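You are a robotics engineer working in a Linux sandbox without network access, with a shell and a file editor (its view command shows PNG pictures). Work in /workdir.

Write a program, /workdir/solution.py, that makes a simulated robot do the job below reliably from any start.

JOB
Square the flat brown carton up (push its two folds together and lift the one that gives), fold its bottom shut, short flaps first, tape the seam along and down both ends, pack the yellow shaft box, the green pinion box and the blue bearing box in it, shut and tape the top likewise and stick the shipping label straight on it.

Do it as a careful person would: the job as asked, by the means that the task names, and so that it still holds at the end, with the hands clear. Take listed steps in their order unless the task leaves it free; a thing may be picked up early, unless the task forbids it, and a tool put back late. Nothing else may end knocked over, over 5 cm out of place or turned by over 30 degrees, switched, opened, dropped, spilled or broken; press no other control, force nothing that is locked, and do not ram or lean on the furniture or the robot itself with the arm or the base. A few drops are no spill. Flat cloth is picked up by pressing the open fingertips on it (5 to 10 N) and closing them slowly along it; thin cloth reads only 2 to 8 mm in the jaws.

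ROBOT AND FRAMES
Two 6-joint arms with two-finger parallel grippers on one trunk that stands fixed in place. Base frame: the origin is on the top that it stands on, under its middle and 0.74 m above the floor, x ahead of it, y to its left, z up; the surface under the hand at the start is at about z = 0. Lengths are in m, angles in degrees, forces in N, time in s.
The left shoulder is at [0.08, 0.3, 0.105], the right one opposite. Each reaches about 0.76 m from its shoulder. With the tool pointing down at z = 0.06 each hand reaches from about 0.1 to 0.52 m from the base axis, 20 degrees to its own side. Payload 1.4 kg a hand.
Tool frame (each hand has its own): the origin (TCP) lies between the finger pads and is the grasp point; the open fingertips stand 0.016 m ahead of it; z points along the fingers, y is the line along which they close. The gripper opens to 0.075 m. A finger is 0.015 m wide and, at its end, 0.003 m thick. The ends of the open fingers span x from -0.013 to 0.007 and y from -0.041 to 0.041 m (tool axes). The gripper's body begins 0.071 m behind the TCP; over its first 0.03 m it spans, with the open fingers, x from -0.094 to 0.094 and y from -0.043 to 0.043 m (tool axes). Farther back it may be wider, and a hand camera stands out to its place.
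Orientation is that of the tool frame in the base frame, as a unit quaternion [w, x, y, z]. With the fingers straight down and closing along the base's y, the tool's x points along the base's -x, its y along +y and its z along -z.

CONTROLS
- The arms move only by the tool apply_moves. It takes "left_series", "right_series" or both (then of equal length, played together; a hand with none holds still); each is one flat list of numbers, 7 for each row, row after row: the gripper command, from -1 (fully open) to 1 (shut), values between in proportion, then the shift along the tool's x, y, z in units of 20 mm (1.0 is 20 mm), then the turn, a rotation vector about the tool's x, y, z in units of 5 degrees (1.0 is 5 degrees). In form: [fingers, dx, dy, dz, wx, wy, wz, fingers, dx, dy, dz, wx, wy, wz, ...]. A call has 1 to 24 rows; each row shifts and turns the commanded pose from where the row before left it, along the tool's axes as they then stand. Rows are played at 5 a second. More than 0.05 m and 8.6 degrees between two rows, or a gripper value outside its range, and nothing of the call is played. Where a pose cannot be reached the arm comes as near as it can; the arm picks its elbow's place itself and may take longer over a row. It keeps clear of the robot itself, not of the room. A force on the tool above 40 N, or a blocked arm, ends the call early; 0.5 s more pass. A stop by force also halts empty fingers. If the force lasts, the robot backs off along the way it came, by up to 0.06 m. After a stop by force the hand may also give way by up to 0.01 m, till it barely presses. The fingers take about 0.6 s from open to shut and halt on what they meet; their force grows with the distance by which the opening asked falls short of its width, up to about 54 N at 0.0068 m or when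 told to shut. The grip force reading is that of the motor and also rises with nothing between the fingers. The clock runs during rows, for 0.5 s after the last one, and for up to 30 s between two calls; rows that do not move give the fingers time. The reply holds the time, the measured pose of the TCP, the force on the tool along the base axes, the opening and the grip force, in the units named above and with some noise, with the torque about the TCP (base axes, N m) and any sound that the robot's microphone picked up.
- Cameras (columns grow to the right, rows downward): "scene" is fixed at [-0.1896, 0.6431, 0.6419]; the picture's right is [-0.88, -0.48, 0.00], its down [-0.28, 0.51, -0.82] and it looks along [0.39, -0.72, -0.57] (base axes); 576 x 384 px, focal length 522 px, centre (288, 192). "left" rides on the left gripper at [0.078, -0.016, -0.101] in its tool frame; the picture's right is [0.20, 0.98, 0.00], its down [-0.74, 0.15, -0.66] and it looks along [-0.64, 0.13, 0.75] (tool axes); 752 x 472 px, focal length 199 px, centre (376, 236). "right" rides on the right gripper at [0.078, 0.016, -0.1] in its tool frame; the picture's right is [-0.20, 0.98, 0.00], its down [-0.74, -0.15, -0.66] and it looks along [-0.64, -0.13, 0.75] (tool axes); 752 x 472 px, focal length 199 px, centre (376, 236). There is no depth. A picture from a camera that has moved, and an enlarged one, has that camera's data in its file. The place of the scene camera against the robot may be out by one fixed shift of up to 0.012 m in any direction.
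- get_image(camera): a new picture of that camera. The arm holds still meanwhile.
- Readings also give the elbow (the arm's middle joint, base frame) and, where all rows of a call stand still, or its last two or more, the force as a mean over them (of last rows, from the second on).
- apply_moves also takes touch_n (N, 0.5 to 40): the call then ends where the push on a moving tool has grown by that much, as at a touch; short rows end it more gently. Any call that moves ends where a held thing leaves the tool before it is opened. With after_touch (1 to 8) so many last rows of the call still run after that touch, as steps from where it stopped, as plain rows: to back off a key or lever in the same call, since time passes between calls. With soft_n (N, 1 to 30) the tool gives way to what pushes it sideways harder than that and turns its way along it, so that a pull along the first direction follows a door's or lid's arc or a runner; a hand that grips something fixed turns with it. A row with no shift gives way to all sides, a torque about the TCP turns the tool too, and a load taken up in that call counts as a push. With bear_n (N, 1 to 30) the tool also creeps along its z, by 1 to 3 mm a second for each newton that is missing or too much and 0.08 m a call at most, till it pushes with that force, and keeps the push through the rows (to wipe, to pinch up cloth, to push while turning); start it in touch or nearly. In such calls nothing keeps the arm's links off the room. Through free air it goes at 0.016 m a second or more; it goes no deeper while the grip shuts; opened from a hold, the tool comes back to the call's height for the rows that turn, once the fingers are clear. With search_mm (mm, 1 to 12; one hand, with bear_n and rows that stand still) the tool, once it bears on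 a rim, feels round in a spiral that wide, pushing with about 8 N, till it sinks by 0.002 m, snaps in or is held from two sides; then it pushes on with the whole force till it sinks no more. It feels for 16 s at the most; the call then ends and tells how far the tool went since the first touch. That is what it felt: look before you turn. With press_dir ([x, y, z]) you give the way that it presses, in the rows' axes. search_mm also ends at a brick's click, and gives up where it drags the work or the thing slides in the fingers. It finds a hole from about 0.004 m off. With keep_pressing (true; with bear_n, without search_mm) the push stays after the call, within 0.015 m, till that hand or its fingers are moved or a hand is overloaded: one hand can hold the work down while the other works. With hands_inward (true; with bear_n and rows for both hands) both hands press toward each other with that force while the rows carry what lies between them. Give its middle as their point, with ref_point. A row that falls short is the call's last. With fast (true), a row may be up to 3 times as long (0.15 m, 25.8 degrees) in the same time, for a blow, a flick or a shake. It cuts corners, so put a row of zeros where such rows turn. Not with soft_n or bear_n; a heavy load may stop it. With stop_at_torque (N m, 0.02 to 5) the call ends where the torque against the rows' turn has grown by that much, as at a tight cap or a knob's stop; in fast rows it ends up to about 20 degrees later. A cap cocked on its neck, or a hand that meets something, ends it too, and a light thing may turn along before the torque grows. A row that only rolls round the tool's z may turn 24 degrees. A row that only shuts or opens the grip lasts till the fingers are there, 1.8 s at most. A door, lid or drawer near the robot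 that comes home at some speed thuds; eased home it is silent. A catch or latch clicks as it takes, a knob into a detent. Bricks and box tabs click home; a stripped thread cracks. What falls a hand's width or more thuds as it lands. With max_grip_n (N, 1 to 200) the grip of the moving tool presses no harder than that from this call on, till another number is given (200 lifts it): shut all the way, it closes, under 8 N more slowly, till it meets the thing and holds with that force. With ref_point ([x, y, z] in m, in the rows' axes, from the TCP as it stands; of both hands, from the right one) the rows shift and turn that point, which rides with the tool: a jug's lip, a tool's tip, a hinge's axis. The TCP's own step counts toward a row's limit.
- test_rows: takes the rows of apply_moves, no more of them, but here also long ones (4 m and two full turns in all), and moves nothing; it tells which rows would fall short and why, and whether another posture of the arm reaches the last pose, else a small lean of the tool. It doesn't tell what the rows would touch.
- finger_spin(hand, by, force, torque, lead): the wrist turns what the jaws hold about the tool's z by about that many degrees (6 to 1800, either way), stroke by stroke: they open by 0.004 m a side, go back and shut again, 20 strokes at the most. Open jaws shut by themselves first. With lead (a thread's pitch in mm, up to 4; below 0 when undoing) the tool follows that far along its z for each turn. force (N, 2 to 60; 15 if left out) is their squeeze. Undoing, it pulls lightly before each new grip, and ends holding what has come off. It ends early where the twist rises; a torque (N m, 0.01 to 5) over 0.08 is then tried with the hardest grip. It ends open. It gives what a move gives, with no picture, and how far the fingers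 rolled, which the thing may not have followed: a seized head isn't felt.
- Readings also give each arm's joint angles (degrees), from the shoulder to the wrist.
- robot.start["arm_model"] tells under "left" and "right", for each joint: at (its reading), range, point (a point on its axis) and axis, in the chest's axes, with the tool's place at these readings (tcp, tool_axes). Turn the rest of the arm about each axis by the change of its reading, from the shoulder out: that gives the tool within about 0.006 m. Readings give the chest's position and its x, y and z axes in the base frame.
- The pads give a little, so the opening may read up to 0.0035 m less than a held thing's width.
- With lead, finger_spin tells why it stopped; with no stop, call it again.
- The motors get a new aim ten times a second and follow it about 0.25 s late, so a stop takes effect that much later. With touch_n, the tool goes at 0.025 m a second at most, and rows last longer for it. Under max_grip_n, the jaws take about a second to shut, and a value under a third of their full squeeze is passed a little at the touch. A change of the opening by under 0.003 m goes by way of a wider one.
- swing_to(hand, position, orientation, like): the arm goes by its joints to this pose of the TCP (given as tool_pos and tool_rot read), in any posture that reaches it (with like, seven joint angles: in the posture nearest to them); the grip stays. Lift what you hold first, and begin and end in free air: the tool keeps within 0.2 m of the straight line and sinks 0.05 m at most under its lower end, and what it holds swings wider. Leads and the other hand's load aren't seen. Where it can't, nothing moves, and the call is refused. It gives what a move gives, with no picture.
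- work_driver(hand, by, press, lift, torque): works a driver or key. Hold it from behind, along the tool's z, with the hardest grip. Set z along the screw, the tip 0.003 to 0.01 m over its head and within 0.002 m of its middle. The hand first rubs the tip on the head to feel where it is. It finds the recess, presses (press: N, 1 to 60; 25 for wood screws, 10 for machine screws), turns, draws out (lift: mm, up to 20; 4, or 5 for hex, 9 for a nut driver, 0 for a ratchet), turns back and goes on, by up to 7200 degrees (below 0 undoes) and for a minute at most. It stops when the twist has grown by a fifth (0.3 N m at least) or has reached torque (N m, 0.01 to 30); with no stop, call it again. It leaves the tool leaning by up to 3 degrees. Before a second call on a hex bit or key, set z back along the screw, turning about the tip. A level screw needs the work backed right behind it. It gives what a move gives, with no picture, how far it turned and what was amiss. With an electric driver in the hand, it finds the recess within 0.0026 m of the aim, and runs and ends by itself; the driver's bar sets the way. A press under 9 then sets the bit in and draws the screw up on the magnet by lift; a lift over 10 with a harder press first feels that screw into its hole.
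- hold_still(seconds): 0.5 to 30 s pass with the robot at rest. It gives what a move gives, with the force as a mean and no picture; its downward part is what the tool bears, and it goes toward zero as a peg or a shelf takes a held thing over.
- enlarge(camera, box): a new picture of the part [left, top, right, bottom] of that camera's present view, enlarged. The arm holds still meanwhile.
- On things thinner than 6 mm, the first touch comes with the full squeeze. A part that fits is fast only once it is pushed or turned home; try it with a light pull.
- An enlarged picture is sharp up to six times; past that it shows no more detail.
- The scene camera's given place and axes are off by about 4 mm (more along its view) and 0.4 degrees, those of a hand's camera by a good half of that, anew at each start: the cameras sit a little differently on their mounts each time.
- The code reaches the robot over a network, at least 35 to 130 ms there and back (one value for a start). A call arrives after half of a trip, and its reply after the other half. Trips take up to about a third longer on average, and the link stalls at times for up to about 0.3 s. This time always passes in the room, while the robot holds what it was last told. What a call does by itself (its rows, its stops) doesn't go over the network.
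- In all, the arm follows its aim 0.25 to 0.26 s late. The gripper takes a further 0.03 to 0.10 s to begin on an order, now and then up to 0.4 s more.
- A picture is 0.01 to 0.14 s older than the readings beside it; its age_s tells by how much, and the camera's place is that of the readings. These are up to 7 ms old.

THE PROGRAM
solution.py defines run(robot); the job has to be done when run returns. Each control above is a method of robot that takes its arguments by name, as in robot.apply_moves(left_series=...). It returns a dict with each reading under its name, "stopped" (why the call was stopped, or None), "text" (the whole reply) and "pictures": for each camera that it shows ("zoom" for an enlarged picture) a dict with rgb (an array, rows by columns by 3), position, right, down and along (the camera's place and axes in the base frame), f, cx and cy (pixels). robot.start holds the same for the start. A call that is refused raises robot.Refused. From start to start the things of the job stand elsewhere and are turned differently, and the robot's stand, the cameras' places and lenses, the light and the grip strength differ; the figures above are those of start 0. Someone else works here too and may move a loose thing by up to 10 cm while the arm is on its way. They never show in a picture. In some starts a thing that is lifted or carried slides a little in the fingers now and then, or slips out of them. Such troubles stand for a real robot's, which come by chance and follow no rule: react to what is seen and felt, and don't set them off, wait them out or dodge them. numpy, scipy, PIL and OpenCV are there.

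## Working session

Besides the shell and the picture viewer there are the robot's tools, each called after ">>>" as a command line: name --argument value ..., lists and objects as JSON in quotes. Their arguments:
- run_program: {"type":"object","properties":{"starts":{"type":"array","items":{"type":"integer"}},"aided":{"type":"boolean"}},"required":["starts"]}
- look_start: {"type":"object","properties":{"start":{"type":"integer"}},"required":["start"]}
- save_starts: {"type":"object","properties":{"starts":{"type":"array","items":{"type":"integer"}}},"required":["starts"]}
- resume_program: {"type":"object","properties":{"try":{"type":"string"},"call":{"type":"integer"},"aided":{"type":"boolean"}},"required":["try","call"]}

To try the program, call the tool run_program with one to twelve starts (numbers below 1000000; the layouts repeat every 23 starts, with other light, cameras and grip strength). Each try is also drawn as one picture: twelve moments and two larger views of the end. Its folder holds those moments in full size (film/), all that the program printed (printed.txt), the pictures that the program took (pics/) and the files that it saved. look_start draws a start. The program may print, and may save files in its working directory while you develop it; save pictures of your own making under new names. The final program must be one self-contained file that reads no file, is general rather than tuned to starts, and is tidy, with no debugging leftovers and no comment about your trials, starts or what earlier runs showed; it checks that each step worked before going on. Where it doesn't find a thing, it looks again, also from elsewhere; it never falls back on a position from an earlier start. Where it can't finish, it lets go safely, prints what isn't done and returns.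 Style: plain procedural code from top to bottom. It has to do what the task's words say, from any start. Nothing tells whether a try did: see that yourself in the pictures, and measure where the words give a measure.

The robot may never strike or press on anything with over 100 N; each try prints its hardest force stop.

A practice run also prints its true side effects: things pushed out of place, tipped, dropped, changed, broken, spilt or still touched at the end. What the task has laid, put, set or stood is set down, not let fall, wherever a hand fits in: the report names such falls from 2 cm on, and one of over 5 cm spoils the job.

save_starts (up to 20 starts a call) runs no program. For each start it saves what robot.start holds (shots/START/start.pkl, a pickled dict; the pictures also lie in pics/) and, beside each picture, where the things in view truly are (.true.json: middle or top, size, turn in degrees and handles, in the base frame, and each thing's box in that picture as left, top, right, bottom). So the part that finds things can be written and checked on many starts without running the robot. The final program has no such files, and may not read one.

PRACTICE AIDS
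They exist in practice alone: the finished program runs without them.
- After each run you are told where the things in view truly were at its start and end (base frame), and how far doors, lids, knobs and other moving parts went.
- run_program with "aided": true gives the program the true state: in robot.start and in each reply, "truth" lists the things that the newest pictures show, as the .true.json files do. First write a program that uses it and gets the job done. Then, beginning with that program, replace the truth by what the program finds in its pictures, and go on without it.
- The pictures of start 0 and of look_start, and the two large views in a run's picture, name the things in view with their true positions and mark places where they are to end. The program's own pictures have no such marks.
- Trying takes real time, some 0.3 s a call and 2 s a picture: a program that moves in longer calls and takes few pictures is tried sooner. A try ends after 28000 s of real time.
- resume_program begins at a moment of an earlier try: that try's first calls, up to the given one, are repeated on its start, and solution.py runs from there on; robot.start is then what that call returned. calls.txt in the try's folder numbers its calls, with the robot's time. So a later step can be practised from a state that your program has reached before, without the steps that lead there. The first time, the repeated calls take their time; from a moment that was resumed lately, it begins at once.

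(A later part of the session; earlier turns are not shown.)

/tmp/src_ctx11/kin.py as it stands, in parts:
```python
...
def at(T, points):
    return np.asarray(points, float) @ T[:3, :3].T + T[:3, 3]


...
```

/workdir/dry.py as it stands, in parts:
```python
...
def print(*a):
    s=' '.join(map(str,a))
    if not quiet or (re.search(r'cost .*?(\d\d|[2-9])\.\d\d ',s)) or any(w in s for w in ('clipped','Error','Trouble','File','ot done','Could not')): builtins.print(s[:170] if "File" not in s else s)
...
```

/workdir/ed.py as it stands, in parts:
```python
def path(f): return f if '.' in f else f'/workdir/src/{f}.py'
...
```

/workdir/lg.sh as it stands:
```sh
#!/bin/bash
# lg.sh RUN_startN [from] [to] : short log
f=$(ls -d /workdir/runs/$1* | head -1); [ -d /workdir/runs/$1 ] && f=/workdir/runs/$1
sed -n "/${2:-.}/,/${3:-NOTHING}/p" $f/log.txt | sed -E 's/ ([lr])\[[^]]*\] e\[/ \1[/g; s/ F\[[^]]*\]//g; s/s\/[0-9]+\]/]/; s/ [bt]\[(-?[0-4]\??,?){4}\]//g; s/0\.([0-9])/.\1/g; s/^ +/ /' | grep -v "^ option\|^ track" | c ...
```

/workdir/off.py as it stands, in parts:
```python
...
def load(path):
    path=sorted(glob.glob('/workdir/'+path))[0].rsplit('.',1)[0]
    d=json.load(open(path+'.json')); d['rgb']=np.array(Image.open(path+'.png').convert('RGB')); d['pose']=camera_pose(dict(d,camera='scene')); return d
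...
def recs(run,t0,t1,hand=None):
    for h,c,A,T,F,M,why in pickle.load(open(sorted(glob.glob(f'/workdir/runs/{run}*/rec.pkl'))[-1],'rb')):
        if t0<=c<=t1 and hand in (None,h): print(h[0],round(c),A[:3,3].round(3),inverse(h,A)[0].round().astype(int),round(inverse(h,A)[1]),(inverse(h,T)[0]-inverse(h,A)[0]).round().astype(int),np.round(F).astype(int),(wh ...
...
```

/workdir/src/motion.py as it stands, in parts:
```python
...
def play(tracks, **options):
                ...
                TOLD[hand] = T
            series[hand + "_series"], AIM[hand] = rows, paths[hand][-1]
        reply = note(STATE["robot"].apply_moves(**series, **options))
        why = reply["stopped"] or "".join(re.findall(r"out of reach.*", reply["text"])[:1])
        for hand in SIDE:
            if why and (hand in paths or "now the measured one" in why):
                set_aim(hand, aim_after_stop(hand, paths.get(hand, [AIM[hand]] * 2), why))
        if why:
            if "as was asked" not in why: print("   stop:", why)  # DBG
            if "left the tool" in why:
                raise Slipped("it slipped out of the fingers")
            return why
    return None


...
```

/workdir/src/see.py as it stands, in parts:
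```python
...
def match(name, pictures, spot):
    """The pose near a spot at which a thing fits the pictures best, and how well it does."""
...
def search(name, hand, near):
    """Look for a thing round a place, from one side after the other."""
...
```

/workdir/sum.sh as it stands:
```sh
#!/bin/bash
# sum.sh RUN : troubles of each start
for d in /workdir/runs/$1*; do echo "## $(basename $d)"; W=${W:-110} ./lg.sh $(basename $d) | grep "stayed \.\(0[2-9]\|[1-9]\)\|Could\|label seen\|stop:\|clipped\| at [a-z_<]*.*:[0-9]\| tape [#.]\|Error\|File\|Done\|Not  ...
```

>>> run_program --starts '[23,25,35,30,33,24]' --aided true

```text
start 23: the program ran to its end; ended at 1236 s after 791 calls; force stops 11, the hardest at 58 N; side effects: spares carton left top is still touched; picture: runs/070_start23/film.png
truly, at the start (base frame, m): flat brown carton middle [0.122, -0.063, 0.002], turned -94.0 degrees; yellow shaft box middle [0.245, 0.159, 0.017], turned -124.0 degrees; flat brown carton inside top [0.078, -0.059, 0.089], turned -94.0 degrees; green pinion box middle [0.118, 0.117, 0.015], turned 154.0 degrees; blue bearing box middle [0.033, 0.128, 0.01], turned 166.0 degrees; shipping label middle [0.223, -0.472, 0.075], turned -99.0 degrees; label feeder middle [0.256, -0.477, 0.038], turned -99.0 degrees; red tape gun middle [0.067, -0.528, 0.029], turned 86.0 degrees; flat brown carton right top flap middle [0.196, -0.274, 0.005], turned to -0.0 degrees (shut 90.0, open 0.0); flat brown carton back top flap middle [0.203, -0.239, 0.012], turned to 0.0 degrees (shut 90.0, open 0.0); flat brown carton right wall middle [0.107, -0.267, 0.005], turned to 2.0 degrees (shut 90.0, open 0.0); flat brown carton back wall middle [0.109, -0.232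, 0.012], turned to 178.0 degrees (shut 90.0, open 0.0); flat brown carton back bottom flap middle [0.016, -0.225, 0.012], turned to 0.0 degrees (shut 90.0, open 0.0); leaflet middle [0.387, -0.154, 0.133], turned -94.0 degrees; flat brown carton left top flap middle [0.215, -0.035, 0.009], turned to 0.0 degrees (shut 90.0, open 0.0); flat brown carton front top flap middle [0.216, -0.07, 0.002], turned to 0.0 degrees (shut 90.0, open 0.0)
truly, at the end (base frame, m): flat brown carton middle [0.173, 0.068, 0.052], turned 26.0 degrees; yellow shaft box middle [0.258, -0.036, 0.024], turned -156.0 degrees; green pinion box middle [0.274, 0.056, 0.022], turned 114.0 degrees; blue bearing box middle [0.209, 0.027, 0.015], turned 114.0 degrees; shipping label middle [0.223, -0.472, 0.075], turned -99.0 degrees; flat brown carton left top flap middle [0.102, -0.063, 0.142], turned to 1.4 degrees (shut 90.0, open 0.0); flat brown carton right top flap middle [0.32, 0.042, 0.142], turned to 1.4 degrees (shut 90.0, open 0.0); flat brown carton left wall middle [0.101, -0.064, 0.052], turned to 89.8 degrees (shut 90.0, open 0.0); flat brown carton right wall middle [0.321, 0.043, 0.052], turned to 89.8 degrees (shut 90.0, open 0.0); flat brown carton front top flap middle [0.175, 0.064, 0.146], turned to 5.3 degrees (shut 90.0, open 0.0); flat brown carton back top flap middle [0.247, -0.085, 0.146], turned to 5.6 degrees (shut 90.0, open 0.0); flat brown carton right bottom flap middle [0.282, 0.024, 0.005], turned to 89.7 degrees (shut 90.0, open 0.0); flat brown carton left bottom flap middle [0.14, -0.045, 0.005], turned to 89.7 degrees (shut 90.0, open 0.0); flat brown carton back wall middle [0.249, -0.088, 0.052], turned to 90.2 degrees (shut 90.0, open 0.0); flat brown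 carton front bottom flap middle [0.192, 0.029, 0.002], turned to 90.0 degrees (shut 90.0, open 0.0); flat brown carton back bottom flap middle [0.23, -0.05, 0.002], turned to 90.0 degrees (shut 90.0, open 0.0)
truly, parts that move: flat brown carton right top flap turns from 90 (shut) to 0 (open) degrees: -0 at the start, -0.6 to 1.5 on the way, 1.4 at the end; flat brown carton back top flap turns from 90 (shut) to 0 (open) degrees: 0 at the start, 0 to 19.8 on the way, 5.6 at the end; flat brown carton right wall turns from 90 (shut) to 0 (open) degrees: 2 at the start, 2 to 135 on the way, 89.8 at the end; flat brown carton back wall turns from 90 (shut) to 0 (open) degrees: 178 at the start, 45 to 178 on the way, 90.2 at the end; flat brown carton back bottom flap turns from 90 (shut) to 0 (open) degrees: 0 at the start, -4.1 to 90.3 on the way, 90 at the end; flat brown carton left top flap turns from 90 (shut) to 0 (open) degrees: 0 at the start, -1.5 to 1.7 on the way, 1.4 at the end; flat brown carton front top flap turns from 90 (shut) to 0 (open) degrees: 0 at the start, -1.4 to 20.5 on the way, 5.3 at the end; flat brown carton left wall turns from 90 (shut) to 0 (open) degrees: 2 at the start, 2 to 135 on the way, 89.8 at the end

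start 25: the program ran to its end; ended at 123 s after 110 calls; force stops 0; side effects: none; picture: runs/070_start25/film.png
truly, at the start (base frame, m): flat brown carton middle [0.156, -0.065, 0.002], turned -111.0 degrees; yellow shaft box middle [0.253, 0.248, 0.017], turned -156.0 degrees; flat brown carton inside top [0.114, -0.049, 0.089], turned -111.0 degrees; green pinion box middle [0.158, 0.142, 0.015], turned 144.0 degrees; blue bearing box middle [0.04, 0.132, 0.01], turned -79.0 degrees; shipping label middle [0.323, -0.422, 0.075], turned -115.0 degrees; label feeder middle [0.353, -0.436, 0.038], turned -115.0 degrees; red tape gun middle [0.159, -0.549, 0.029], turned 83.0 degrees; flat brown carton back top flap middle [0.183, -0.257, 0.012], turned to 0.0 degrees (shut 90.0, open 0.0); leaflet middle [0.419, -0.103, 0.133], turned -104.0 degrees; flat brown carton back wall middle [0.095, -0.223, 0.012], turned to 178.0 degrees (shut 90.0, open 0.0); flat brown carton front top flap middle [0.243, -0.098, 0.002], turned to 0.0 degrees (shut 90.0, open 0.0); flat brown carton left top flap middle [0.252, -0.064, 0.009], turned to 0.0 degrees (shut 90.0, open 0.0); flat brown carton left wall middle [0.168, -0.032, 0.009], turned to 2.0 degrees (shut 90.0, open 0.0); flat brown carton right bottom flap middle [-0.001, -0.224, 0.005], turned to -0.0 degrees (shut 90.0, open 0.0); flat brown carton left bottom flap middle [0.084, 0.0, 0.009], turned to 0.0 degrees (shut 90.0, open 0.0)
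truly, at the end (base frame, m): flat brown carton middle [0.156, -0.065, 0.002], turned -111.0 degrees; yellow shaft box middle [0.257, 0.378, 0.017], turned -180.0 degrees; flat brown carton inside top [0.114, -0.049, 0.089], turned -111.0 degrees; green pinion box middle [0.287, 0.305, 0.015], turned 90.0 degrees; blue bearing box middle [0.04, 0.132, 0.01], turned -79.0 degrees; shipping label middle [0.323, -0.422, 0.075], turned -115.0 degrees; leaflet middle [0.419, -0.103, 0.133], turned -104.0 degrees; label feeder middle [0.353, -0.436, 0.038], turned -115.0 degrees; flat brown carton back top flap middle [0.183, -0.257, 0.012], turned to 0.0 degrees (shut 90.0, open 0.0)
truly, parts that move: flat brown carton back top flap turns from 90 (shut) to 0 (open) degrees: 0 at the start, 0 to 0 on the way, 0 at the end; flat brown carton back wall turns from 90 (shut) to 0 (open) degrees: 178 at the start, 178 to 178 on the way, 178 at the end; flat brown carton front top flap turns from 90 (shut) to 0 (open) degrees: 0 at the start, 0 to 0 on the way, 0 at the end; flat brown carton left top flap turns from 90 (shut) to 0 (open) degrees: 0 at the start, 0 to 0 on the way, 0 at the end; flat brown carton left wall turns from 90 (shut) to 0 (open) degrees: 2 at the start, 2 to 2 on the way, 2 at the end; flat brown carton right bottom flap turns from 90 (shut) to 0 (open) degrees: -0 at the start, -0 to -0 on the way, -0 at the end; flat brown carton left bottom flap turns from 90 (shut) to 0 (open) degrees: 0 at the start, 0 to 0 on the way, 0 at the end; flat brown carton back bottom flap turns from 90 (shut) to 0 (open) degrees: 0 at the start, 0 to 0 on the way, 0 at the end

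start 35: the program ran to its end; ended at 867 s after 542 calls; force stops 4, the hardest at 44 N; side effects: spares carton left top is still touched; spares carton right top is still touched; picture: runs/070_start35/film.png
truly, at the start (base frame, m): flat brown carton middle [0.21, -0.161, 0.002], turned -107.0 degrees; yellow shaft box middle [0.287, 0.074, 0.017], turned 4.0 degrees; flat brown carton inside top [0.167, -0.148, 0.089], turned -107.0 degrees; green pinion box middle [0.115, 0.106, 0.015], turned -97.0 degrees; blue bearing box middle [0.237, 0.246, 0.01], turned -160.0 degrees; shipping label middle [0.309, -0.507, 0.075], turned -126.0 degrees; flat brown carton back top flap middle [0.251, -0.35, 0.012], turned to 0.0 degrees (shut 90.0, open 0.0); flat brown carton front top flap middle [0.299, -0.188, 0.002], turned to 0.0 degrees (shut 90.0, open 0.0); flat brown carton back wall middle [0.161, -0.324, 0.012], turned to 178.0 degrees (shut 90.0, open 0.0); flat brown carton left top flap middle [0.306, -0.153, 0.009], turned to 0.0 degrees (shut 90.0, open 0.0); leaflet middle [0.478, -0.202, 0.133], turned -87.0 degrees; flat brown carton left wall middle [0.22, -0.127, 0.009], turned to 2.0 degrees (shut 90.0, open 0.0); label feeder middle [0.336, -0.526, 0.038], turned -126.0 degrees; flat brown carton back bottom flap middle [0.071, -0.297, 0.012], turned to 0.0 degrees (shut 90.0, open 0.0); flat brown carton front bottom flap middle [0.12, -0.134, 0.002], turned to 0.0 degrees (shut 90.0, open 0.0); flat brown carton left bottom flap middle [0.133, -0.101, 0.009], turned to 0.0 degrees (shut 90.0, open 0.0)
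truly, at the end (base frame, m): flat brown carton middle [0.169, 0.067, 0.052], turned 31.0 degrees; yellow shaft box middle [0.267, -0.026, 0.024], turned 31.0 degrees; green pinion box middle [0.274, 0.069, 0.022], turned -150.0 degrees; shipping label middle [0.309, -0.507, 0.075], turned -126.0 degrees; flat brown carton left top flap middle [0.111, -0.069, 0.142], turned to 1.4 degrees (shut 90.0, open 0.0); flat brown carton right top flap middle [0.319, 0.054, 0.142], turned to 1.3 degrees (shut 90.0, open 0.0); flat brown carton left wall middle [0.11, -0.069, 0.053], turned to 89.2 degrees (shut 90.0, open 0.0); flat brown carton front top flap middle [0.175, 0.058, 0.145], turned to 15.0 degrees (shut 90.0, open 0.0); flat brown carton right wall middle [0.32, 0.055, 0.053], turned to 89.2 degrees (shut 90.0, open 0.0); flat brown carton back top flap middle [0.259, -0.08, 0.146], turned to 1.4 degrees (shut 90.0, open 0.0); flat brown carton right bottom flap middle [0.283, 0.032, 0.006], turned to 89.7 degrees (shut 90.0, open 0.0); flat brown carton back wall middle [0.26, -0.081, 0.053], turned to 90.8 degrees (shut 90.0, open 0.0); flat brown carton back bottom flap middle [0.238, -0.044, 0.002], turned to 89.9 degrees (shut 90.0, open 0.0); flat brown carton front bottom flap middle [0.191, 0.03, 0.002], turned to 89.9 degrees (shut 90.0, open 0.0); red tape gun middle [0.495, 0.296, 0.029], turned -90.0 degrees; leaflet middle [0.53, -0.214, 0.133], turned -88.0 degrees
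truly, parts that move: flat brown carton back top flap turns from 90 (shut) to 0 (open) degrees: 0 at the start, -3.3 to 16.1 on the way, 1.4 at the end; flat brown carton front top flap turns from 90 (shut) to 0 (open) degrees: 0 at the start, -3 to 35.6 on the way, 15 at the end; flat brown carton back wall turns from 90 (shut) to 0 (open) degrees: 178 at the start, 45 to 178 on the way, 90.8 at the end; flat brown carton left top flap turns from 90 (shut) to 0 (open) degrees: 0 at the start, 0 to 1.6 on the way, 1.4 at the end; flat brown carton left wall turns from 90 (shut) to 0 (open) degrees: 2 at the start, 2 to 135 on the way, 89.2 at the end; flat brown carton back bottom flap turns from 90 (shut) to 0 (open) degrees: 0 at the start, -3.2 to 90.3 on the way, 89.9 at the end; flat brown carton front bottom flap turns from 90 (shut) to 0 (open) degrees: 0 at the start, -1.5 to 90.3 on the way, 89.9 at the end; flat brown carton left bottom flap turns from 90 (shut) to 0 (open) degrees: 0 at the start, 0 to 147 on the way, 89.7 at the end

start 30: the program ran to its end; ended at 880 s after 517 calls; force stops 0; side effects: none; picture: runs/070_start30/film.png
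truly, at the start (base frame, m): flat brown carton middle [0.235, 0.205, 0.002], turned 90.0 degrees; yellow shaft box middle [0.212, -0.026, 0.017], turned -76.0 degrees; flat brown carton inside top [0.28, 0.205, 0.089], turned 90.0 degrees; green pinion box middle [0.277, -0.183, 0.015], turned 127.0 degrees; blue bearing box middle [0.177, -0.158, 0.01], turned -85.0 degrees; shipping label middle [0.092, 0.6, 0.075], turned 90.0 degrees; flat brown carton back bottom flap middle [0.329, 0.375, 0.012], turned to 0.0 degrees (shut 90.0, open 0.0); flat brown carton front bottom flap middle [0.329, 0.205, 0.002], turned to 0.0 degrees (shut 90.0, open 0.0); flat brown carton left bottom flap middle [0.325, 0.17, 0.009], turned to 0.0 degrees (shut 90.0, open 0.0); flat brown carton back wall middle [0.235, 0.375, 0.012], turned to 178.0 degrees (shut 90.0, open 0.0); flat brown carton left wall middle [0.235, 0.17, 0.009], turned to 2.0 degrees (shut 90.0, open 0.0); flat brown carton back top flap middle [0.141, 0.375, 0.012], turned to 0.0 degrees (shut 90.0, open 0.0); flat brown carton front top flap middle [0.141, 0.205, 0.002], turned to 0.0 degrees (shut 90.0, open 0.0); flat brown carton left top flap middle [0.145, 0.17, 0.009], turned to 0.0 degrees (shut 90.0, open 0.0); red tape gun middle [0.28, 0.686, 0.029], turned -82.0 degrees
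truly, at the end (base frame, m): flat brown carton middle [0.289, -0.075, 0.052], turned -154.0 degrees; shipping label middle [0.262, -0.042, 0.105], turned -62.0 degrees; flat brown carton front top flap middle [0.27, -0.037, 0.103], turned to 90.2 degrees (shut 90.0, open 0.0); flat brown carton left top flap middle [0.321, 0.036, 0.099], turned to 90.0 degrees (shut 90.0, open 0.0); flat brown carton back top flap middle [0.229, 0.04, 0.103], turned to 90.0 degrees (shut 90.0, open 0.0); flat brown carton right top flap middle [0.179, -0.032, 0.099], turned to 90.0 degrees (shut 90.0, open 0.0); flat brown carton back wall middle [0.21, 0.079, 0.052], turned to 91.2 degrees (shut 90.0, open 0.0); flat brown carton left wall middle [0.359, 0.056, 0.052], turned to 88.8 degrees (shut 90.0, open 0.0)
truly, parts that move: flat brown carton back bottom flap turns from 90 (shut) to 0 (open) degrees: 0 at the start, 0 to 90.3 on the way, 90 at the end; flat brown carton front bottom flap turns from 90 (shut) to 0 (open) degrees: 0 at the start, 0 to 90.3 on the way, 90 at the end; flat brown carton left bottom flap turns from 90 (shut) to 0 (open) degrees: 0 at the start, 0 to 147.5 on the way, 89.7 at the end; flat brown carton back wall turns from 90 (shut) to 0 (open) degrees: 178 at the start, 45 to 178 on the way, 91.2 at the end; flat brown carton left wall turns from 90 (shut) to 0 (open) degrees: 2 at the start, 2 to 135 on the way, 88.8 at the end; flat brown carton back top flap turns from 90 (shut) to 0 (open) degrees: 0 at the start, -1.9 to 90.3 on the way, 90 at the end; flat brown carton front top flap turns from 90 (shut) to 0 (open) degrees: 0 at the start, -1.3 to 90.3 on the way, 90.2 at the end; flat brown carton left top flap turns from 90 (shut) to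 0 (open) degrees: 0 at the start, 0 to 124 on the way, 90 at the end

start 33: the program ran to its end; ended at 799 s after 493 calls; force stops 0; side effects: none; picture: runs/070_start33/film.png
truly, at the start (base frame, m): flat brown carton middle [0.235, 0.155, 0.002], turned 90.0 degrees; yellow shaft box middle [0.13, -0.134, 0.017], turned -11.0 degrees; flat brown carton inside top [0.28, 0.155, 0.089], turned 90.0 degrees; green pinion box middle [0.375, -0.13, 0.015], turned 85.0 degrees; blue bearing box middle [0.262, -0.043, 0.01], turned -55.0 degrees; shipping label middle [0.092, 0.55, 0.075], turned 90.0 degrees; flat brown carton back bottom flap middle [0.329, 0.325, 0.012], turned to 0.0 degrees (shut 90.0, open 0.0); flat brown carton front bottom flap middle [0.329, 0.155, 0.002], turned to 0.0 degrees (shut 90.0, open 0.0); flat brown carton back wall middle [0.235, 0.325, 0.012], turned to 178.0 degrees (shut 90.0, open 0.0); flat brown carton left bottom flap middle [0.325, 0.12, 0.009], turned to 0.0 degrees (shut 90.0, open 0.0); flat brown carton left wall middle [0.235, 0.12, 0.009], turned to 2.0 degrees (shut 90.0, open 0.0); flat brown carton back top flap middle [0.141, 0.325, 0.012], turned to 0.0 degrees (shut 90.0, open 0.0); flat brown carton front top flap middle [0.141, 0.155, 0.002], turned to 0.0 degrees (shut 90.0, open 0.0); flat brown carton left top flap middle [0.145, 0.12, 0.009], turned to 0.0 degrees (shut 90.0, open 0.0); red tape gun middle [0.28, 0.636, 0.029], turned -82.0 degrees; label feeder middle [0.059, 0.55, 0.038], turned 90.0 degrees
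truly, at the end (base frame, m): flat brown carton middle [0.28, -0.08, 0.052], turned -156.0 degrees; shipping label middle [0.247, -0.04, 0.105], turned -65.0 degrees; flat brown carton front top flap middle [0.262, -0.041, 0.103], turned to 90.2 degrees (shut 90.0, open 0.0); flat brown carton left top flap middle [0.315, 0.03, 0.099], turned to 89.9 degrees (shut 90.0, open 0.0); flat brown carton back top flap middle [0.223, 0.037, 0.103], turned to 90.0 degrees (shut 90.0, open 0.0); flat brown carton right top flap middle [0.171, -0.034, 0.098], turned to 91.6 degrees (shut 90.0, open 0.0); flat brown carton back wall middle [0.205, 0.076, 0.052], turned to 91.3 degrees (shut 90.0, open 0.0); flat brown carton left wall middle [0.354, 0.049, 0.052], turned to 88.7 degrees (shut 90.0, open 0.0)
truly, parts that move: flat brown carton back bottom flap turns from 90 (shut) to 0 (open) degrees: 0 at the start, 0 to 90.3 on the way, 90 at the end; flat brown carton front bottom flap turns from 90 (shut) to 0 (open) degrees: 0 at the start, 0 to 90.3 on the way, 90 at the end; flat brown carton back wall turns from 90 (shut) to 0 (open) degrees: 178 at the start, 45 to 178 on the way, 91.3 at the end; flat brown carton left bottom flap turns from 90 (shut) to 0 (open) degrees: 0 at the start, 0 to 147.5 on the way, 89.7 at the end; flat brown carton left wall turns from 90 (shut) to 0 (open) degrees: 2 at the start, 2 to 135 on the way, 88.7 at the end; flat brown carton back top flap turns from 90 (shut) to 0 (open) degrees: 0 at the start, -1.5 to 90.3 on the way, 90 at the end; flat brown carton front top flap turns from 90 (shut) to 0 (open) degrees: 0 at the start, 0 to 90.3 on the way, 90.2 at the end; flat brown carton left top flap turns from 90 (shut) to 0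 (open) degrees: 0 at the start, 0 to 127.3 on the way, 89.9 at the end

start 24: the program ran to its end; ended at 795 s after 485 calls; force stops 0; side effects: none; picture: runs/070_start24/film.png
truly, at the start (base frame, m): yellow shaft box middle [0.191, -0.235, 0.017], turned -6.0 degrees; flat brown carton inside top [0.23, 0.155, 0.089], turned 90.0 degrees; green pinion box middle [0.192, -0.072, 0.015], turned 5.0 degrees; blue bearing box middle [0.334, -0.095, 0.01], turned -155.0 degrees; shipping label middle [0.042, 0.55, 0.075], turned 90.0 degrees; flat brown carton back bottom flap middle [0.279, 0.325, 0.012], turned to 0.0 degrees (shut 90.0, open 0.0); flat brown carton front bottom flap middle [0.279, 0.155, 0.002], turned to 0.0 degrees (shut 90.0, open 0.0); flat brown carton back wall middle [0.185, 0.325, 0.012], turned to 178.0 degrees (shut 90.0, open 0.0); flat brown carton left bottom flap middle [0.275, 0.12, 0.009], turned to 0.0 degrees (shut 90.0, open 0.0); flat brown carton left wall middle [0.185, 0.12, 0.009], turned to 2.0 degrees (shut 90.0, open 0.0); flat brown carton back top flap middle [0.091, 0.325, 0.012], turned to 0.0 degrees (shut 90.0, open 0.0); flat brown carton front top flap middle [0.091, 0.155, 0.002], turned to 0.0 degrees (shut 90.0, open 0.0); red tape gun middle [0.23, 0.636, 0.029], turned -82.0 degrees; flat brown carton left top flap middle [0.095, 0.12, 0.009], turned to 0.0 degrees (shut 90.0, open 0.0)
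truly, at the end (base frame, m): flat brown carton middle [0.278, -0.075, 0.052], turned -156.0 degrees; shipping label middle [0.257, -0.034, 0.105], turned -65.0 degrees; flat brown carton back top flap middle [0.224, 0.044, 0.103], turned to 90.0 degrees (shut 90.0, open 0.0); flat brown carton left top flap middle [0.314, 0.036, 0.099], turned to 90.0 degrees (shut 90.0, open 0.0); flat brown carton front top flap middle [0.261, -0.036, 0.103], turned to 90.2 degrees (shut 90.0, open 0.0); flat brown carton back wall middle [0.206, 0.083, 0.052], turned to 90.5 degrees (shut 90.0, open 0.0); flat brown carton right top flap middle [0.17, -0.028, 0.098], turned to 91.0 degrees (shut 90.0, open 0.0); flat brown carton left wall middle [0.353, 0.054, 0.052], turned to 89.5 degrees (shut 90.0, open 0.0)
truly, parts that move: flat brown carton back bottom flap turns from 90 (shut) to 0 (open) degrees: 0 at the start, 0 to 90.3 on the way, 90 at the end; flat brown carton front bottom flap turns from 90 (shut) to 0 (open) degrees: 0 at the start, 0 to 90.3 on the way, 90 at the end; flat brown carton back wall turns from 90 (shut) to 0 (open) degrees: 178 at the start, 45 to 178 on the way, 90.5 at the end; flat brown carton left bottom flap turns from 90 (shut) to 0 (open) degrees: 0 at the start, 0 to 147.1 on the way, 89.7 at the end; flat brown carton left wall turns from 90 (shut) to 0 (open) degrees: 2 at the start, 2 to 135 on the way, 89.5 at the end; flat brown carton back top flap turns from 90 (shut) to 0 (open) degrees: 0 at the start, -2 to 90.3 on the way, 90 at the end; flat brown carton front top flap turns from 90 (shut) to 0 (open) degrees: 0 at the start, -0.8 to 90.3 on the way, 90.2 at the end; flat brown carton left top flap turns from 90 (shut) to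 0 (open) degrees: 0 at the start, 0 to 128 on the way, 90 at the end
```

```bash
cd /workdir; C=700 ./sum.sh 070; W=150 ./lg.sh 070_start35 "pack the boxes" | grep -v "^ carton" | sed 's/ b\[[^]]*\]//' | head -24; W=120 ./lg.sh 070_start25 "set green" | head -12
```

```text
## 070_start23
stop: (left hand): the force on the tool passed its limit at 58 N (the readings are from aft;stop: (left hand): the force on the tool passed its limit at 52 N (the readings are from aft;stop: (left hand): the force on the tool passed its limit at 55 N (the readings are from aft;stop: (left hand): the force on the tool passed its limit at 58 N (the readings are from aft;stop: (left hand): the force on the tool passed its limit at 51 N (the readings are from aft;stop: (left hand): the force on the tool passed its limit at 50 N (the readings are from aft;stop: (left hand): the force on the tool passed its limit at 51 N (the readings are from aft;TEXT 651 the left forearm leant on something, up 

## 070_start24
tape .#+;tape #+;label seen [108. 114.] [ 78. 102.] .0 7964;Done.;

## 070_start25
Could not make room: the hand can't get at the blue bearing box.;at make_room:2233 set_aside:1672 move_box:1648 pick_box:1594 choose_hold:1586;Could not make room: the hand can't get at the blue bearing box.;at make_room:2233 set_aside:1672 move_box:1648 pick_box:1594 choose_hold:1586;Could not make room: the hand can't get at the blue bearing box.;at make_room:2233 set_aside:1672 move_box:1648 pick_box:1594 choose_hold:1586;Not done: make room, square the carton up, stand it bottom up, fold the bottom shut, tape the bottom, stand it;

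## 070_start30
2  tape #+.#+;label seen [100. 114.] [ 77. 102.] -2.2 7853;Done.;

## 070_start33
tape #+.#+;tape #+;label seen [100. 110.] [ 76. 101.] .0 7759;Done.;

## 070_start35
TEXT 200 the left upper arm leant on something, up to 5 N;stop: (left hand): the force on the tool passed its limit at 40 N (the readings are from aft;tape #+;stop: (right hand): the force on the tool passed its limit at 42 N (the readings are from a;Could not fold the top shut: a hand met something at the flaps.;at fold_shut:2082 crease_short_flaps:1523 bend:1484;stop: (right hand): the force on the tool passed its limit at 40 N (the readings are from a;Could not fold the top shut: a hand met something at the flaps.;at fold_shut:2082 crease_short_flaps:1523 bend:1484;stop: (right hand): the force on the tool passed its limit at 44 N (the readings are from a;Could not fold the top shut: a ha

== call 419: pack the boxes
 pair 1467 1549 cost 3.19 1.90 room .108
[684] squeeze: l[11 22 -9] 6d r[-15 -24 -18] 7d | K[.249 .011 .052] yaw-26 up+z~0 c89 t[-0,16,1,16]
[687] half: l[-10 35 -13] 8d r[-7 -18 -10] 5d | K[.241 .012 .052] yaw-0 up+z~0 c89 t[-0,25,1,16]
[689] carried: l[-23 41 -13] 10d r[8 -15 -2] 4d | K[.233 .009 .052] yaw26 up+z~0 c89 t[-0,33,1,16]
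 settle left .011 2.4
 settle left .008 3.1
 flaps [.0, .0, .0, .0] [.0, 25, .0, .0] 1.4
[698] brought: | K[.233 .009 .052] yaw26 up+z~0 c89 t[-0,14,1,5]
[706] bent: l[0 0 1] 0d r[2 -1 3] 0d | K[.208 .048 .052] yaw17 up+z~0 c89 t[-0,8,1,5]
[716] bent: l[-4 -2 13] 2d r[3 -2 -3] 1d | K[.203 .005 .072] yaw20 up+z~15 c89 t[-0,10,1,-1]
 settle left .020 3.7
 settle left .007 3.6
[723] spread: | K[.203 .013 .052] yaw23 up+z~0 c89 t[-0,10,1,3]
 pair 2278 1594 cost 4.28 .80 room .031
 stop: stopped in row 12 (right hand): the force on the tool passed its limit at 42 N (the readings are from after the stop); the commanded pose is no
Could not fold the top shut: a hand met something at the flaps.
 at fold_shut:2082 crease_short_flaps:1523 bend:1484
== call 454: trouble
 settle left .010 3.7
 pair 1458 222 cost 1.77 .17 room .149
 settle right .005 2.5
[753] squeeze: l[-24 34 -11] 9d r[7 -10 -6] 3d | K[.217 .017 .052] yaw28 up+z~0 c89 t[1,32,1,3]
[755] half: l[-28 39 -11] 10d r[3 -6 -6] 2d | K[.223 .016 .052] yaw28 up+z~0 c89 t[1,33,1,3]
 set green pinion box [.287 .308 .015] {'centre': [.287, .305, .015], 'yaw': 9.0, 'tilt': 0}
Could not make room: the hand can't get at the blue bearing box.
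 at make_room:2233 set_aside:1672 move_box:1648 pick_box:1594 choose_hold:1586
== call 94: trouble
 carton .98 c2 [ .124 -.144  .007] -111
Could not make room: the hand can't get at the blue bearing box.
 at make_room:2233 set_aside:1672 move_box:1648 pick_box:1594 choose_hold:1586
== call 102: trouble
 carton .98 c2 [ .125 -.145  .007] -110
Could not make room: the hand can't get at the blue bearing box.
 at make_room:2233 set_aside:1672 move_box:1648 pick_box:1594 choose_hold:1586
== call 110: trouble
```

```bash
cd /workdir; W=170 ./lg.sh 070_start23 "hand over" "pack the" | grep -B3 -A1 "stop:\|TEXT" | sed -E 's/\(the readings.*//; s/the force on the tool passed its limit//' | head -70; echo; W=170 ./lg.sh 070_start35 "hand over" "pack the" | grep -B3 -A1 "stop:\|TEXT" | sed -E 's/\(the readings.*//'; W=120 ./lg.sh 070_start25 . "set green" | grep "edge\|blue"
```

```text
[259] up: r[5 -50 -11] 14d | K[.256 -.042 .061] yaw-91 up-y~16 c2
[260] up: r[-11 -67 -9] 17d | K[.25 -.038 .075] yaw-92 up-y~20 c2
[261] up: r[-9 -85 -7] 21d | K[.25 -.035 .083] yaw-92 up-y~22 c2
 stop: stopped in row 4 (left hand):  at 58 N 
[274] 136: l[6 -7 2] 2d r[8 20 18] 5d | K[.253 -.05 .007] yaw-90 up-y~0 c2
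--
[336] up: r[5 -47 -8] 13d | K[.25 -.05 .062] yaw-89 up-y~16 c2
[337] up: r[-4 -63 -5] 16d | K[.248 -.045 .076] yaw-90 up-y~20 c2
[338] up: r[-3 -81 -3] 20d | K[.247 -.042 .084] yaw-90 up-y~22 c2
 stop: stopped in row 4 (left hand):  at 52 N 
[350] 136: l[0 0 0] 0d r[5 17 14] 4d | K[.242 -.055 .007] yaw-91 up-y~0 c2
--
[388] up: r[-5 -49 -11] 13d | K[.242 -.032 .063] yaw-91 up-y~16 c2
[389] up: r[-7 -68 -11] 17d | K[.242 -.028 .075] yaw-91 up-y~20 c2
[390] up: r[-10 -86 -8] 21d | K[.239 -.025 .083] yaw-92 up-y~22 c2
 stop: stopped in row 4 (left hand):  at 55 N 
[402] 136: l[7 -8 1] 2d r[6 20 19] 5d | K[.246 -.042 .007] yaw-89 up-y~0 c2
--
[464] up: r[4 -49 -9] 13d | K[.251 -.051 .062] yaw-89 up-y~16 c2
[465] up: r[-8 -66 -7] 17d | K[.248 -.047 .076] yaw-90 up-y~20 c2
[467] up: r[-6 -83 -5] 20d | K[.248 -.044 .083] yaw-90 up-y~22 c2
 stop: stopped in row 4 (left hand):  at 58 N 
[478] 136: l[6 -7 2] 2d r[10 24 23] 6d | K[.245 -.059 .007] yaw-89 up-y~0 c2
--
[516] up: r[4 -50 -10] 14d | K[.245 -.037 .062] yaw-88 up-y~16 c2
[518] up: r[-8 -67 -7] 17d | K[.241 -.032 .076] yaw-89 up-y~20 c2
[519] up: r[-7 -86 -7] 21d | K[.241 -.03 .083] yaw-90 up-y~22 c2
 stop: stopped in row 4 (left hand):  at 51 N 
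[531] 136: l[5 -7 1] 2d r[6 16 15] 4d | K[.243 -.045 .007] yaw-88 up-y~0 c2
--
[593] up: r[3 -49 -8] 12d | K[.251 -.052 .061] yaw-90 up-y~16 c2
[594] up: r[-7 -65 -6] 16d | K[.249 -.047 .075] yaw-91 up-y~20 c2
[596] up: r[-5 -82 -3] 19d | K[.249 -.044 .084] yaw-91 up-y~22 c2
 stop: stopped in row 4 (left hand):  at 50 N 
[607] 136: l[3 -6 1] 2d r[4 10 12] 3d | K[.247 -.067 .016] yaw-91 up-y~0 c8
--
[645] up: r[-3 -4 -2] 2d | K[.241 -.024 .076] yaw-91 up-y~1 c55
[647] up: r[-3 -5 1] 1d | K[.242 -.01 .091] yaw-90 up-y~4 c63
[648] up: r[-5 -6 -1] 2d | K[.239 .002 .097] yaw-91 up-y~5 c71
 stop: stopped in row 4 (left hand):  at 51 N 
 TEXT 651 the left forearm leant on something, up to 6 N
[659] 136: l[-4 14 -1] 5d r[5 -45 -1] 10d | K[.243 .032 .083] yaw-88 up-y~5 c132 b[-0,1,8,-4]
--
 pair 349 1942 cost .88 .51 room .181
[972] squeeze: l[-2 7 -3] 2d r[15 -7 -2] 3d | K[.238 .007 .137] yaw-156 up-z~0 c90 b[90,90,90,90]
[976] half: l[2 8 -3] 1d r[10 -8 -7] 2d | K[.264 .003 .198] yaw-163 up-z~45 c90 b[90,90,90,90]
 stop: stopped in row 14 (left hand):  at 40 N 
[979] carried: l[0 0 0] 0d r[0 0 0] 0d | K[.295 0. .124] yaw90 up+x~0 c90 b[90,90,90,90]

 saw tape gun right [.065 .179] .74 err [ -1 -10] 5.9
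 saw tape gun left [.089 .198] .84 err [ 8 -8] -1.3
 saw tape gun left [.086 .197] .84 err [ 5 -9] -1.2
 TEXT 200 the left upper arm leant on something, up to 5 N
 settle left .026 6.9
--
[293] up: r[6 -56 -5] 15d | K[.253 -.078 .063] yaw-88 up-y~16 c2
[294] up: r[-9 -78 -3] 20d | K[.249 -.073 .076] yaw-89 up-y~20 c2
[295] up: r[-10 -46 -4] 11d | K[.248 -.04 .083] yaw-89 up-y~1 c64
 stop: stopped in row 4 (left hand): the force on the tool passed its limit at 40 N 
[306] 136: l[0 0 -1] 1d r[1 -38 12] 7d | K[.26 .017 .08 ] yaw-86 up-y~5 c135 b[0?,0,6,-3]
 edge .637 1 .026
 saw blue bearing box 22 [.033 .141] .79 err [-7  9] .6
Could not make room: the hand can't get at the blue bearing box.
Could not make room: the hand can't get at the blue bearing box.
Could not make room: the hand can't get at the blue bearing box.
```

```bash
cd /workdir; W=120 ./lg.sh 070_start23 "make room" "rest:" ; echo; W=120 ./lg.sh 070_start35 "hand over" "rest:" | cut -c1-100; echo;  W=100 ./lg.sh 070_start33 "dragged" "rest:" | tail -14
```

```text
== call 155: make room
 pair 401 540 cost -.01 .06 room .081
 touch [-.0019 -.0014] True
 touch [-.0004 -.0003] True
[226] dragged: l[1 -2 5] 1d r[-11 1 6] 3d | K[.254 -.067 .007] yaw-91 up-y~0 c2
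 carton .98 c2 err [2 0 0] [0 0 0] c.0
 touch [-.0018 -.0017] True
 touch [.0062 .0064] True
 touch [.0168 .0166] True
[253] in: l[-1 0 4] 1d r[1 0 -2] 1d | K[.254 -.055 .007] yaw-91 up-y~0 c2
[254] up: r[3 -15 -8] 5d | K[.254 -.055 .007] yaw-91 up-y~0 c2
[254] up: r[4 -21 -13] 7d | K[.254 -.054 .01 ] yaw-91 up-y~1 c2
[256] up: r[6 -30 -18] 9d | K[.254 -.054 .017] yaw-91 up-y~3 c2
[257] up: r[5 -35 -16] 10d | K[.255 -.052 .031] yaw-91 up-y~7 c2
[258] up: r[7 -44 -14] 13d | K[.256 -.048 .047] yaw-90 up-y~11 c2
[259] up: r[5 -50 -11] 14d | K[.256 -.042 .061] yaw-91 up-y~16 c2
[260] up: r[-11 -67 -9] 17d | K[.25 -.038 .075] yaw-92 up-y~20 c2
[261] up: r[-9 -85 -7] 21d | K[.25 -.035 .083] yaw-92 up-y~22 c2
 stop: stopped in row 4 (left hand): the force on the tool passed its limit at 58 N (the readings are from after the sto
[274] 136: l[6 -7 2] 2d r[8 20 18] 5d | K[.253 -.05 .007] yaw-90 up-y~0 c2
 settle left .011 2.6
 settle right .017 5.2
 carton .98 c2 err [ 2 -1  0] [0 0 0] c.0
[285] rest: | K[.252 -.05 .007] yaw-90 up-y~0 c2

 hand over [.22 .08] 140 .61
 saw tape gun right [ .145 -.47 ] .89 err [-3 -4] -.1
 saw tape gun right [.065 .179] .74 err [ -1 -10] 5.9
 saw tape gun left [.089 .198] .84 err [ 8 -8] -1.3
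 saw tape gun left [.086 .197] .84 err [ 5 -9] -1.2
 TEXT 200 the left upper arm leant on something, up to 5 N
 settle left .026 6.9
 settle left .016 7.0
 saw tape gun left [.452 .15 ] .80 err [-2  1] .5
== call 155: make room
 pair 40 1803 cost -.01 -.03 room .102
 touch [-.0011 -.001 ] True
 touch [-.0044 -.0045] True
[233] dragged: l[11 -23 10] 5d r[-8 -6 4] 1d | K[.237 -.112 .007] yaw-94 up-y~0 c2
 carton .98 c2 err [-1  0  0] [0 0 0] c.0
 pair 40 1921 cost -.02 -.11 room .156
 touch [.0004 .0006] True
 touch [-.003  -.0036] True
[258] dragged: l[14 -30 13] 7d r[-18 -3 3] 2d | K[.25 -.102 .007] yaw-89 up-y~0 c2
 carton .98 c2 err [1 0 0] [0 0 0] c.0
 touch [-.0013 -.0013] True
 touch [.0038 .0047] True
 touch [.0149 .0142] True
[286] in: l[-1 0 4] 1d r[-5 -2 -2] 1d | K[.253 -.091 .007] yaw-88 up-y~0 c2
[287] up: r[0 -17 -7] 5d | K[.252 -.091 .007] yaw-88 up-y~0 c2
[288] up: r[3 -23 -12] 7d | K[.252 -.09 .01 ] yaw-88 up-y~1 c2
[289] up: r[5 -34 -16] 10d | K[.252 -.089 .018] yaw-88 up-y~3 c2
[290] up: r[4 -37 -13] 10d | K[.253 -.087 .032] yaw-88 up-y~7 c2
[291] up: r[7 -45 -8] 12d | K[.253 -.083 .048] yaw-88 up-y~12 c2
[293] up: r[6 -56 -5] 15d | K[.253 -.078 .063] yaw-88 up-y~16 c2
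[294] up: r[-9 -78 -3] 20d | K[.249 -.073 .076] yaw-89 up-y~20 c2
[295] up: r[-10 -46 -4] 11d | K[.248 -.04 .083] yaw-89 up-y~1 c64
 stop: stopped in row 4 (left hand): the force on the tool passed its limit at 40 N (the readings ar
[306] 136: l[0 0 -1] 1d r[1 -38 12] 7d | K[.26 .017 .08 ] yaw-86 up-y~5 c135 b[0?,0,6,-3]
 carton .98 c92 err [4 2 0] [0 0 0] c-.2
[318] rest: | K[.262 -.026 .089] yaw-86 up-y~0 c92

 touch [.0048 .005 ] True
 touch [.0165 .0167] True
[171] in: l[1 0 2] 1d r[-2 -3 3] 1d | K[.248 .122 .007] yaw89 up-y~0 c2
[172] up: l[6 18 -5] 5d | K[.248 .121 .007] yaw89 up-y~0 c2
[173] up: l[8 25 -10] 7d | K[.247 .121 .01 ] yaw90 up-y~1 c2
[174] up: l[11 34 -15] 10d | K[.247 .119 .018] yaw89 up-y~3 c2
[176] up: l[11 35 -12] 10d | K[.248 .115 .032] yaw89 up-y~3 c12
[177] up: l[18 31 -5] 10d | K[.252 .106 .048] yaw88 up-y~1 c31
[178] up: l[13 25 2] 8d | K[.252 .092 .065] yaw88 up-y~0 c46
[180] up: l[8 14 10] 5d | K[.251 .068 .082] yaw88 up-y~0 c67
[181] up: l[3 5 10] 3d | K[.25 .042 .09 ] yaw88 up-y~1 c86
[192] 136: l[0 39 11] 7d r[-2 -6 4] 1d | K[.25 .002 .077] yaw88 up-y~4 c135
 carton .95 c92 err [0 1 0] [0 0 0] c.8
[204] rest: | K[.249 .047 .089] yaw89 up-y~0 c92
```

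View /workdir/runs/070_start23/film.png

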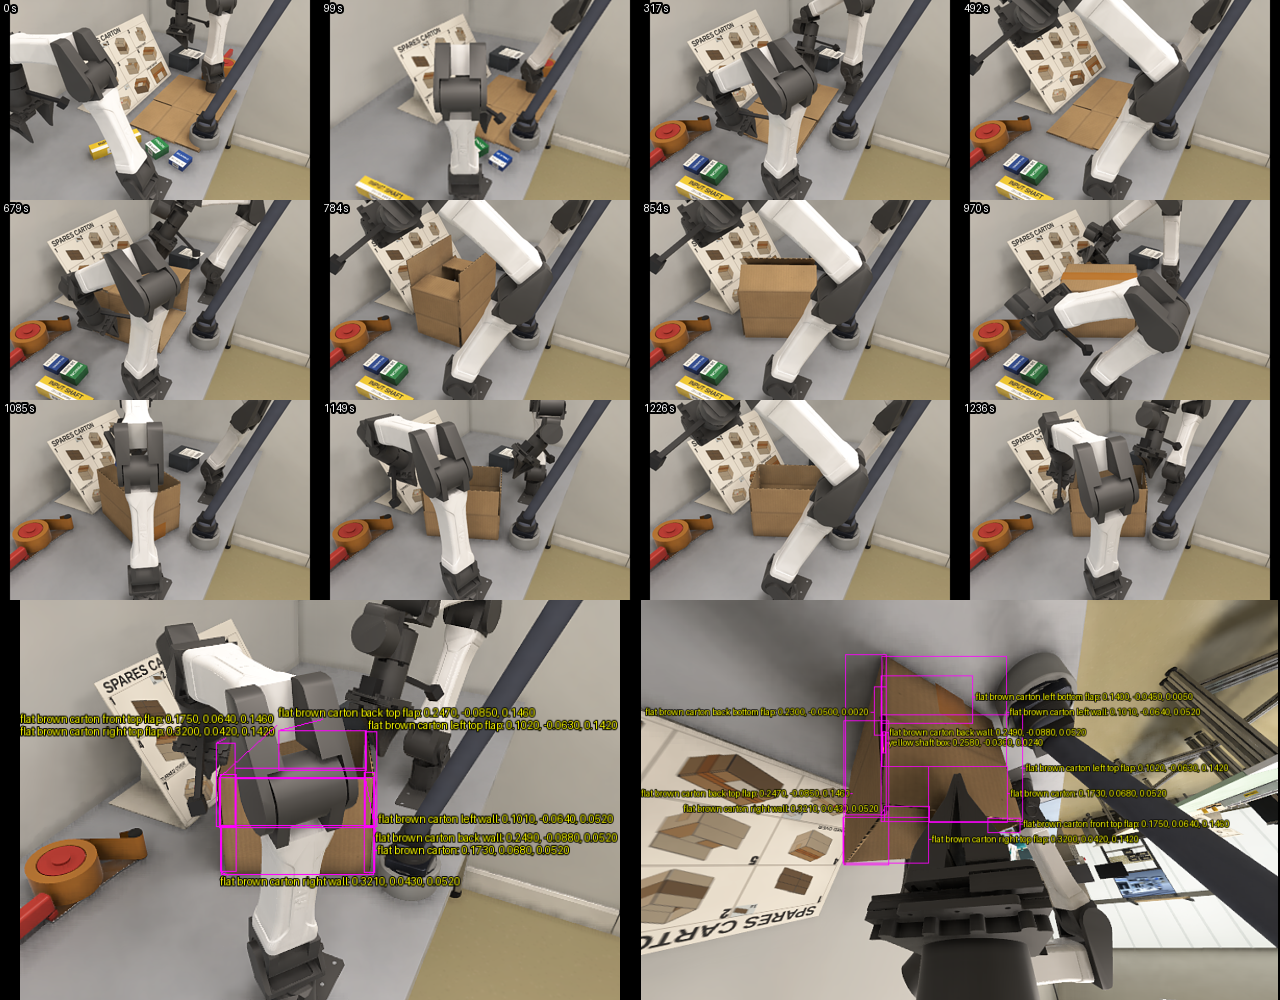

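```bash
cd /workdir; cat > t.py <<'E'
exec(open('off.py').read())
for d in sorted(glob.glob('runs/06[2-9]*')+glob.glob('runs/070*')):
    if not os.path.exists(d+'/rec.pkl'): continue
    L=open(d+'/log.txt').read().split('\n'); R=pickle.load(open(d+'/rec.pkl','rb'))
    for i,l in enumerate(L):
        if '] in:' in l and ' c2 ' in l+' ' and 'True' in L[i-1]:
            t=int(re.match(r'\[(\d+)',l).group(1)); ups=[u for u in L[i+1:i+12] if '] up:' in u][:6]
            if not ups: continue
            h='left' if ' l[' in ups[0] else 'right'
            c=[re.search(r'~(\d+) c(\d+)',u).groups() for u in ups]
            rs=[r for r in R if r[0]==h and t-12<r[1]<t+6]
            def edges(T): return sorted(at(T,[(x,y,0.016) for x in (-0.01,0.004) for y in (-0.003,0.003)])[:,2])
            touches=[k for k,r in enumerate(rs) if r[6] and 'as was asked' in r[6]]
            floor=min(edges(rs[k][3])[0] for k in touches); k=touches[-1]
            print(d[5:].replace('start',''),h[0],'edge',*[f"{1000*(np.mean(edges(r[3])[2:])-floor):.1f}" for r in rs[k:k+3]],'tilt',*[f"{np.degrees(np.arccos(-r[3][2,2])):.0f}" for r in rs[k:k+4:3]],'|',*['/'.join(x) for x in c[1:]], '|',*[f"{np.degrees(np.arccos(-r[3][2,2])):.0f}" for r in R if r[0]!=h and t<r[1]<t+6])
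E
python3 t.py | tail -42
```

```text
064_1 l edge 10.5 11.5 19.5 tilt 25 26 | 1/2 3/2 5/8 0/33 0/47 |
064_17 l edge 11.6 13.4 30.2 tilt 25 35 | 0/2 0/2 0/2 0/2 0/2 |
064_17 l edge 11.8 13.8 29.3 tilt 25 35 | 0/2 0/2 0/2 0/2 0/2 |
064_17 l edge 11.8 13.3 28.3 tilt 25 35 | 0/2 0/2 0/2 0/2 0/2 |
064_17 l edge 11.5 12.0 28.8 tilt 25 35 | 0/2 0/2 0/2 0/2 0/2 |
064_17 l edge 6.7 9.0 16.7 tilt 25 27 | 1/2 3/2 3/11 0/32 0/47 |
064_3 l edge 7.2 9.6 16.3 tilt 24 27 | 1/2 3/3 2/14 0/32 0/47 |
064_5 l edge 7.3 8.2 16.7 tilt 24 27 | 1/2 3/2 3/10 0/32 0/47 |
064_6 l edge 6.5 8.0 16.0 tilt 24 26 | 1/2 3/2 1/17 0/32 0/46 |
064_8 l edge 6.1 7.4 15.8 tilt 24 26 | 1/2 3/2 7/2 12/2 16/2 |
067_10 l edge 9.9 11.5 19.3 tilt 24 26 | 1/2 3/3 2/15 0/33 0/47 |
067_11 l edge 11.2 12.6 19.2 tilt 25 27 | 1/2 3/2 5/6 0/33 0/48 |
067_14 l edge 9.6 11.3 19.0 tilt 25 27 | 1/2 3/2 4/11 0/34 0/48 |
067_15 l edge 6.5 8.0 15.0 tilt 24 26 | 1/2 3/2 7/2 11/2 16/2 |
067_7 l edge 7.3 9.3 16.3 tilt 25 27 | 1/2 3/3 4/8 0/33 0/47 |
067_9 l edge 11.0 12.2 28.9 tilt 26 36 | 0/2 0/2 0/2 0/2 0/2 |
067_9 l edge 11.8 13.4 30.7 tilt 26 36 | 0/2 0/2 0/2 0/2 0/2 |
067_9 l edge 6.3 9.6 16.6 tilt 24 27 | 1/2 3/2 5/7 0/33 0/46 |
068_16 l edge 9.3 10.1 18.8 tilt 25 27 | 1/2 3/3 2/14 0/34 0/48 |
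068_18 l edge 5.2 5.9 12.9 tilt 25 26 | 1/2 3/2 7/2 12/2 16/2 |
068_19 l edge 6.0 6.5 14.1 tilt 25 27 | 1/2 3/2 8/2 12/2 16/2 |
068_20 l edge 4.4 6.1 14.2 tilt 25 27 | 1/2 3/2 7/2 12/2 16/2 |
068_21 l edge 4.3 5.9 13.8 tilt 25 27 | 1/2 3/2 7/2 12/2 17/2 |
068_22 l edge 5.0 6.0 13.4 tilt 25 26 | 1/2 3/2 7/2 12/2 16/2 |
069_0 r edge 7.4 10.3 19.6 tilt 24 26 | 1/2 2/4 0/20 4/23 0/2 |
069_0 r edge 5.7 6.4 14.8 tilt 20 27 | 0/5 0/10 0/20 4/23 1/49 |
069_12 r edge 6.4 6.8 14.8 tilt 25 26 | 1/2 3/2 7/2 12/2 16/2 |
069_18 l edge 4.9 5.7 13.0 tilt 24 26 | 1/2 3/2 7/2 12/2 17/2 |
069_9 l edge 6.2 7.3 14.6 tilt 25 27 | 1/2 3/2 7/2 12/2 17/2 |
070_23 r edge 5.4 5.6 12.9 tilt 24 25 | 1/2 3/2 7/2 11/2 16/2 | 22 22 22 22 22 20
070_23 r edge 5.2 7.1 15.0 tilt 24 27 | 1/2 3/2 7/2 12/2 16/2 | 22 22 22 22 22
070_23 r edge 5.0 6.4 14.1 tilt 25 26 | 1/2 3/2 7/2 12/2 16/2 | 22 22 22 22 22
070_23 r edge 5.6 6.4 13.0 tilt 25 26 | 1/2 3/2 7/2 11/2 16/2 | 23 23 22 22 22
070_23 r edge 4.4 6.4 13.6 tilt 24 26 | 1/2 3/2 7/2 12/2 16/2 | 22 22 22 22 22
070_23 r edge 5.5 7.8 14.8 tilt 25 27 | 1/2 3/2 7/2 12/2 16/2 | 22 22 22 22 22
070_24 l edge 9.4 10.6 20.4 tilt 25 27 | 1/2 3/3 2/14 0/32 0/48 | 22 22 22 22 22
070_30 l edge 5.3 7.6 14.7 tilt 25 27 | 1/2 3/2 8/2 12/2 17/2 | 22 22 22 22 22
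070_33 l edge 8.6 10.0 16.9 tilt 25 26 | 1/2 3/2 3/12 1/31 0/46 | 22 22 22 21 21
070_35 r edge 5.4 7.1 13.9 tilt 25 26 | 1/2 3/2 7/2 12/2 16/2 | 22 22 22 22 22
```

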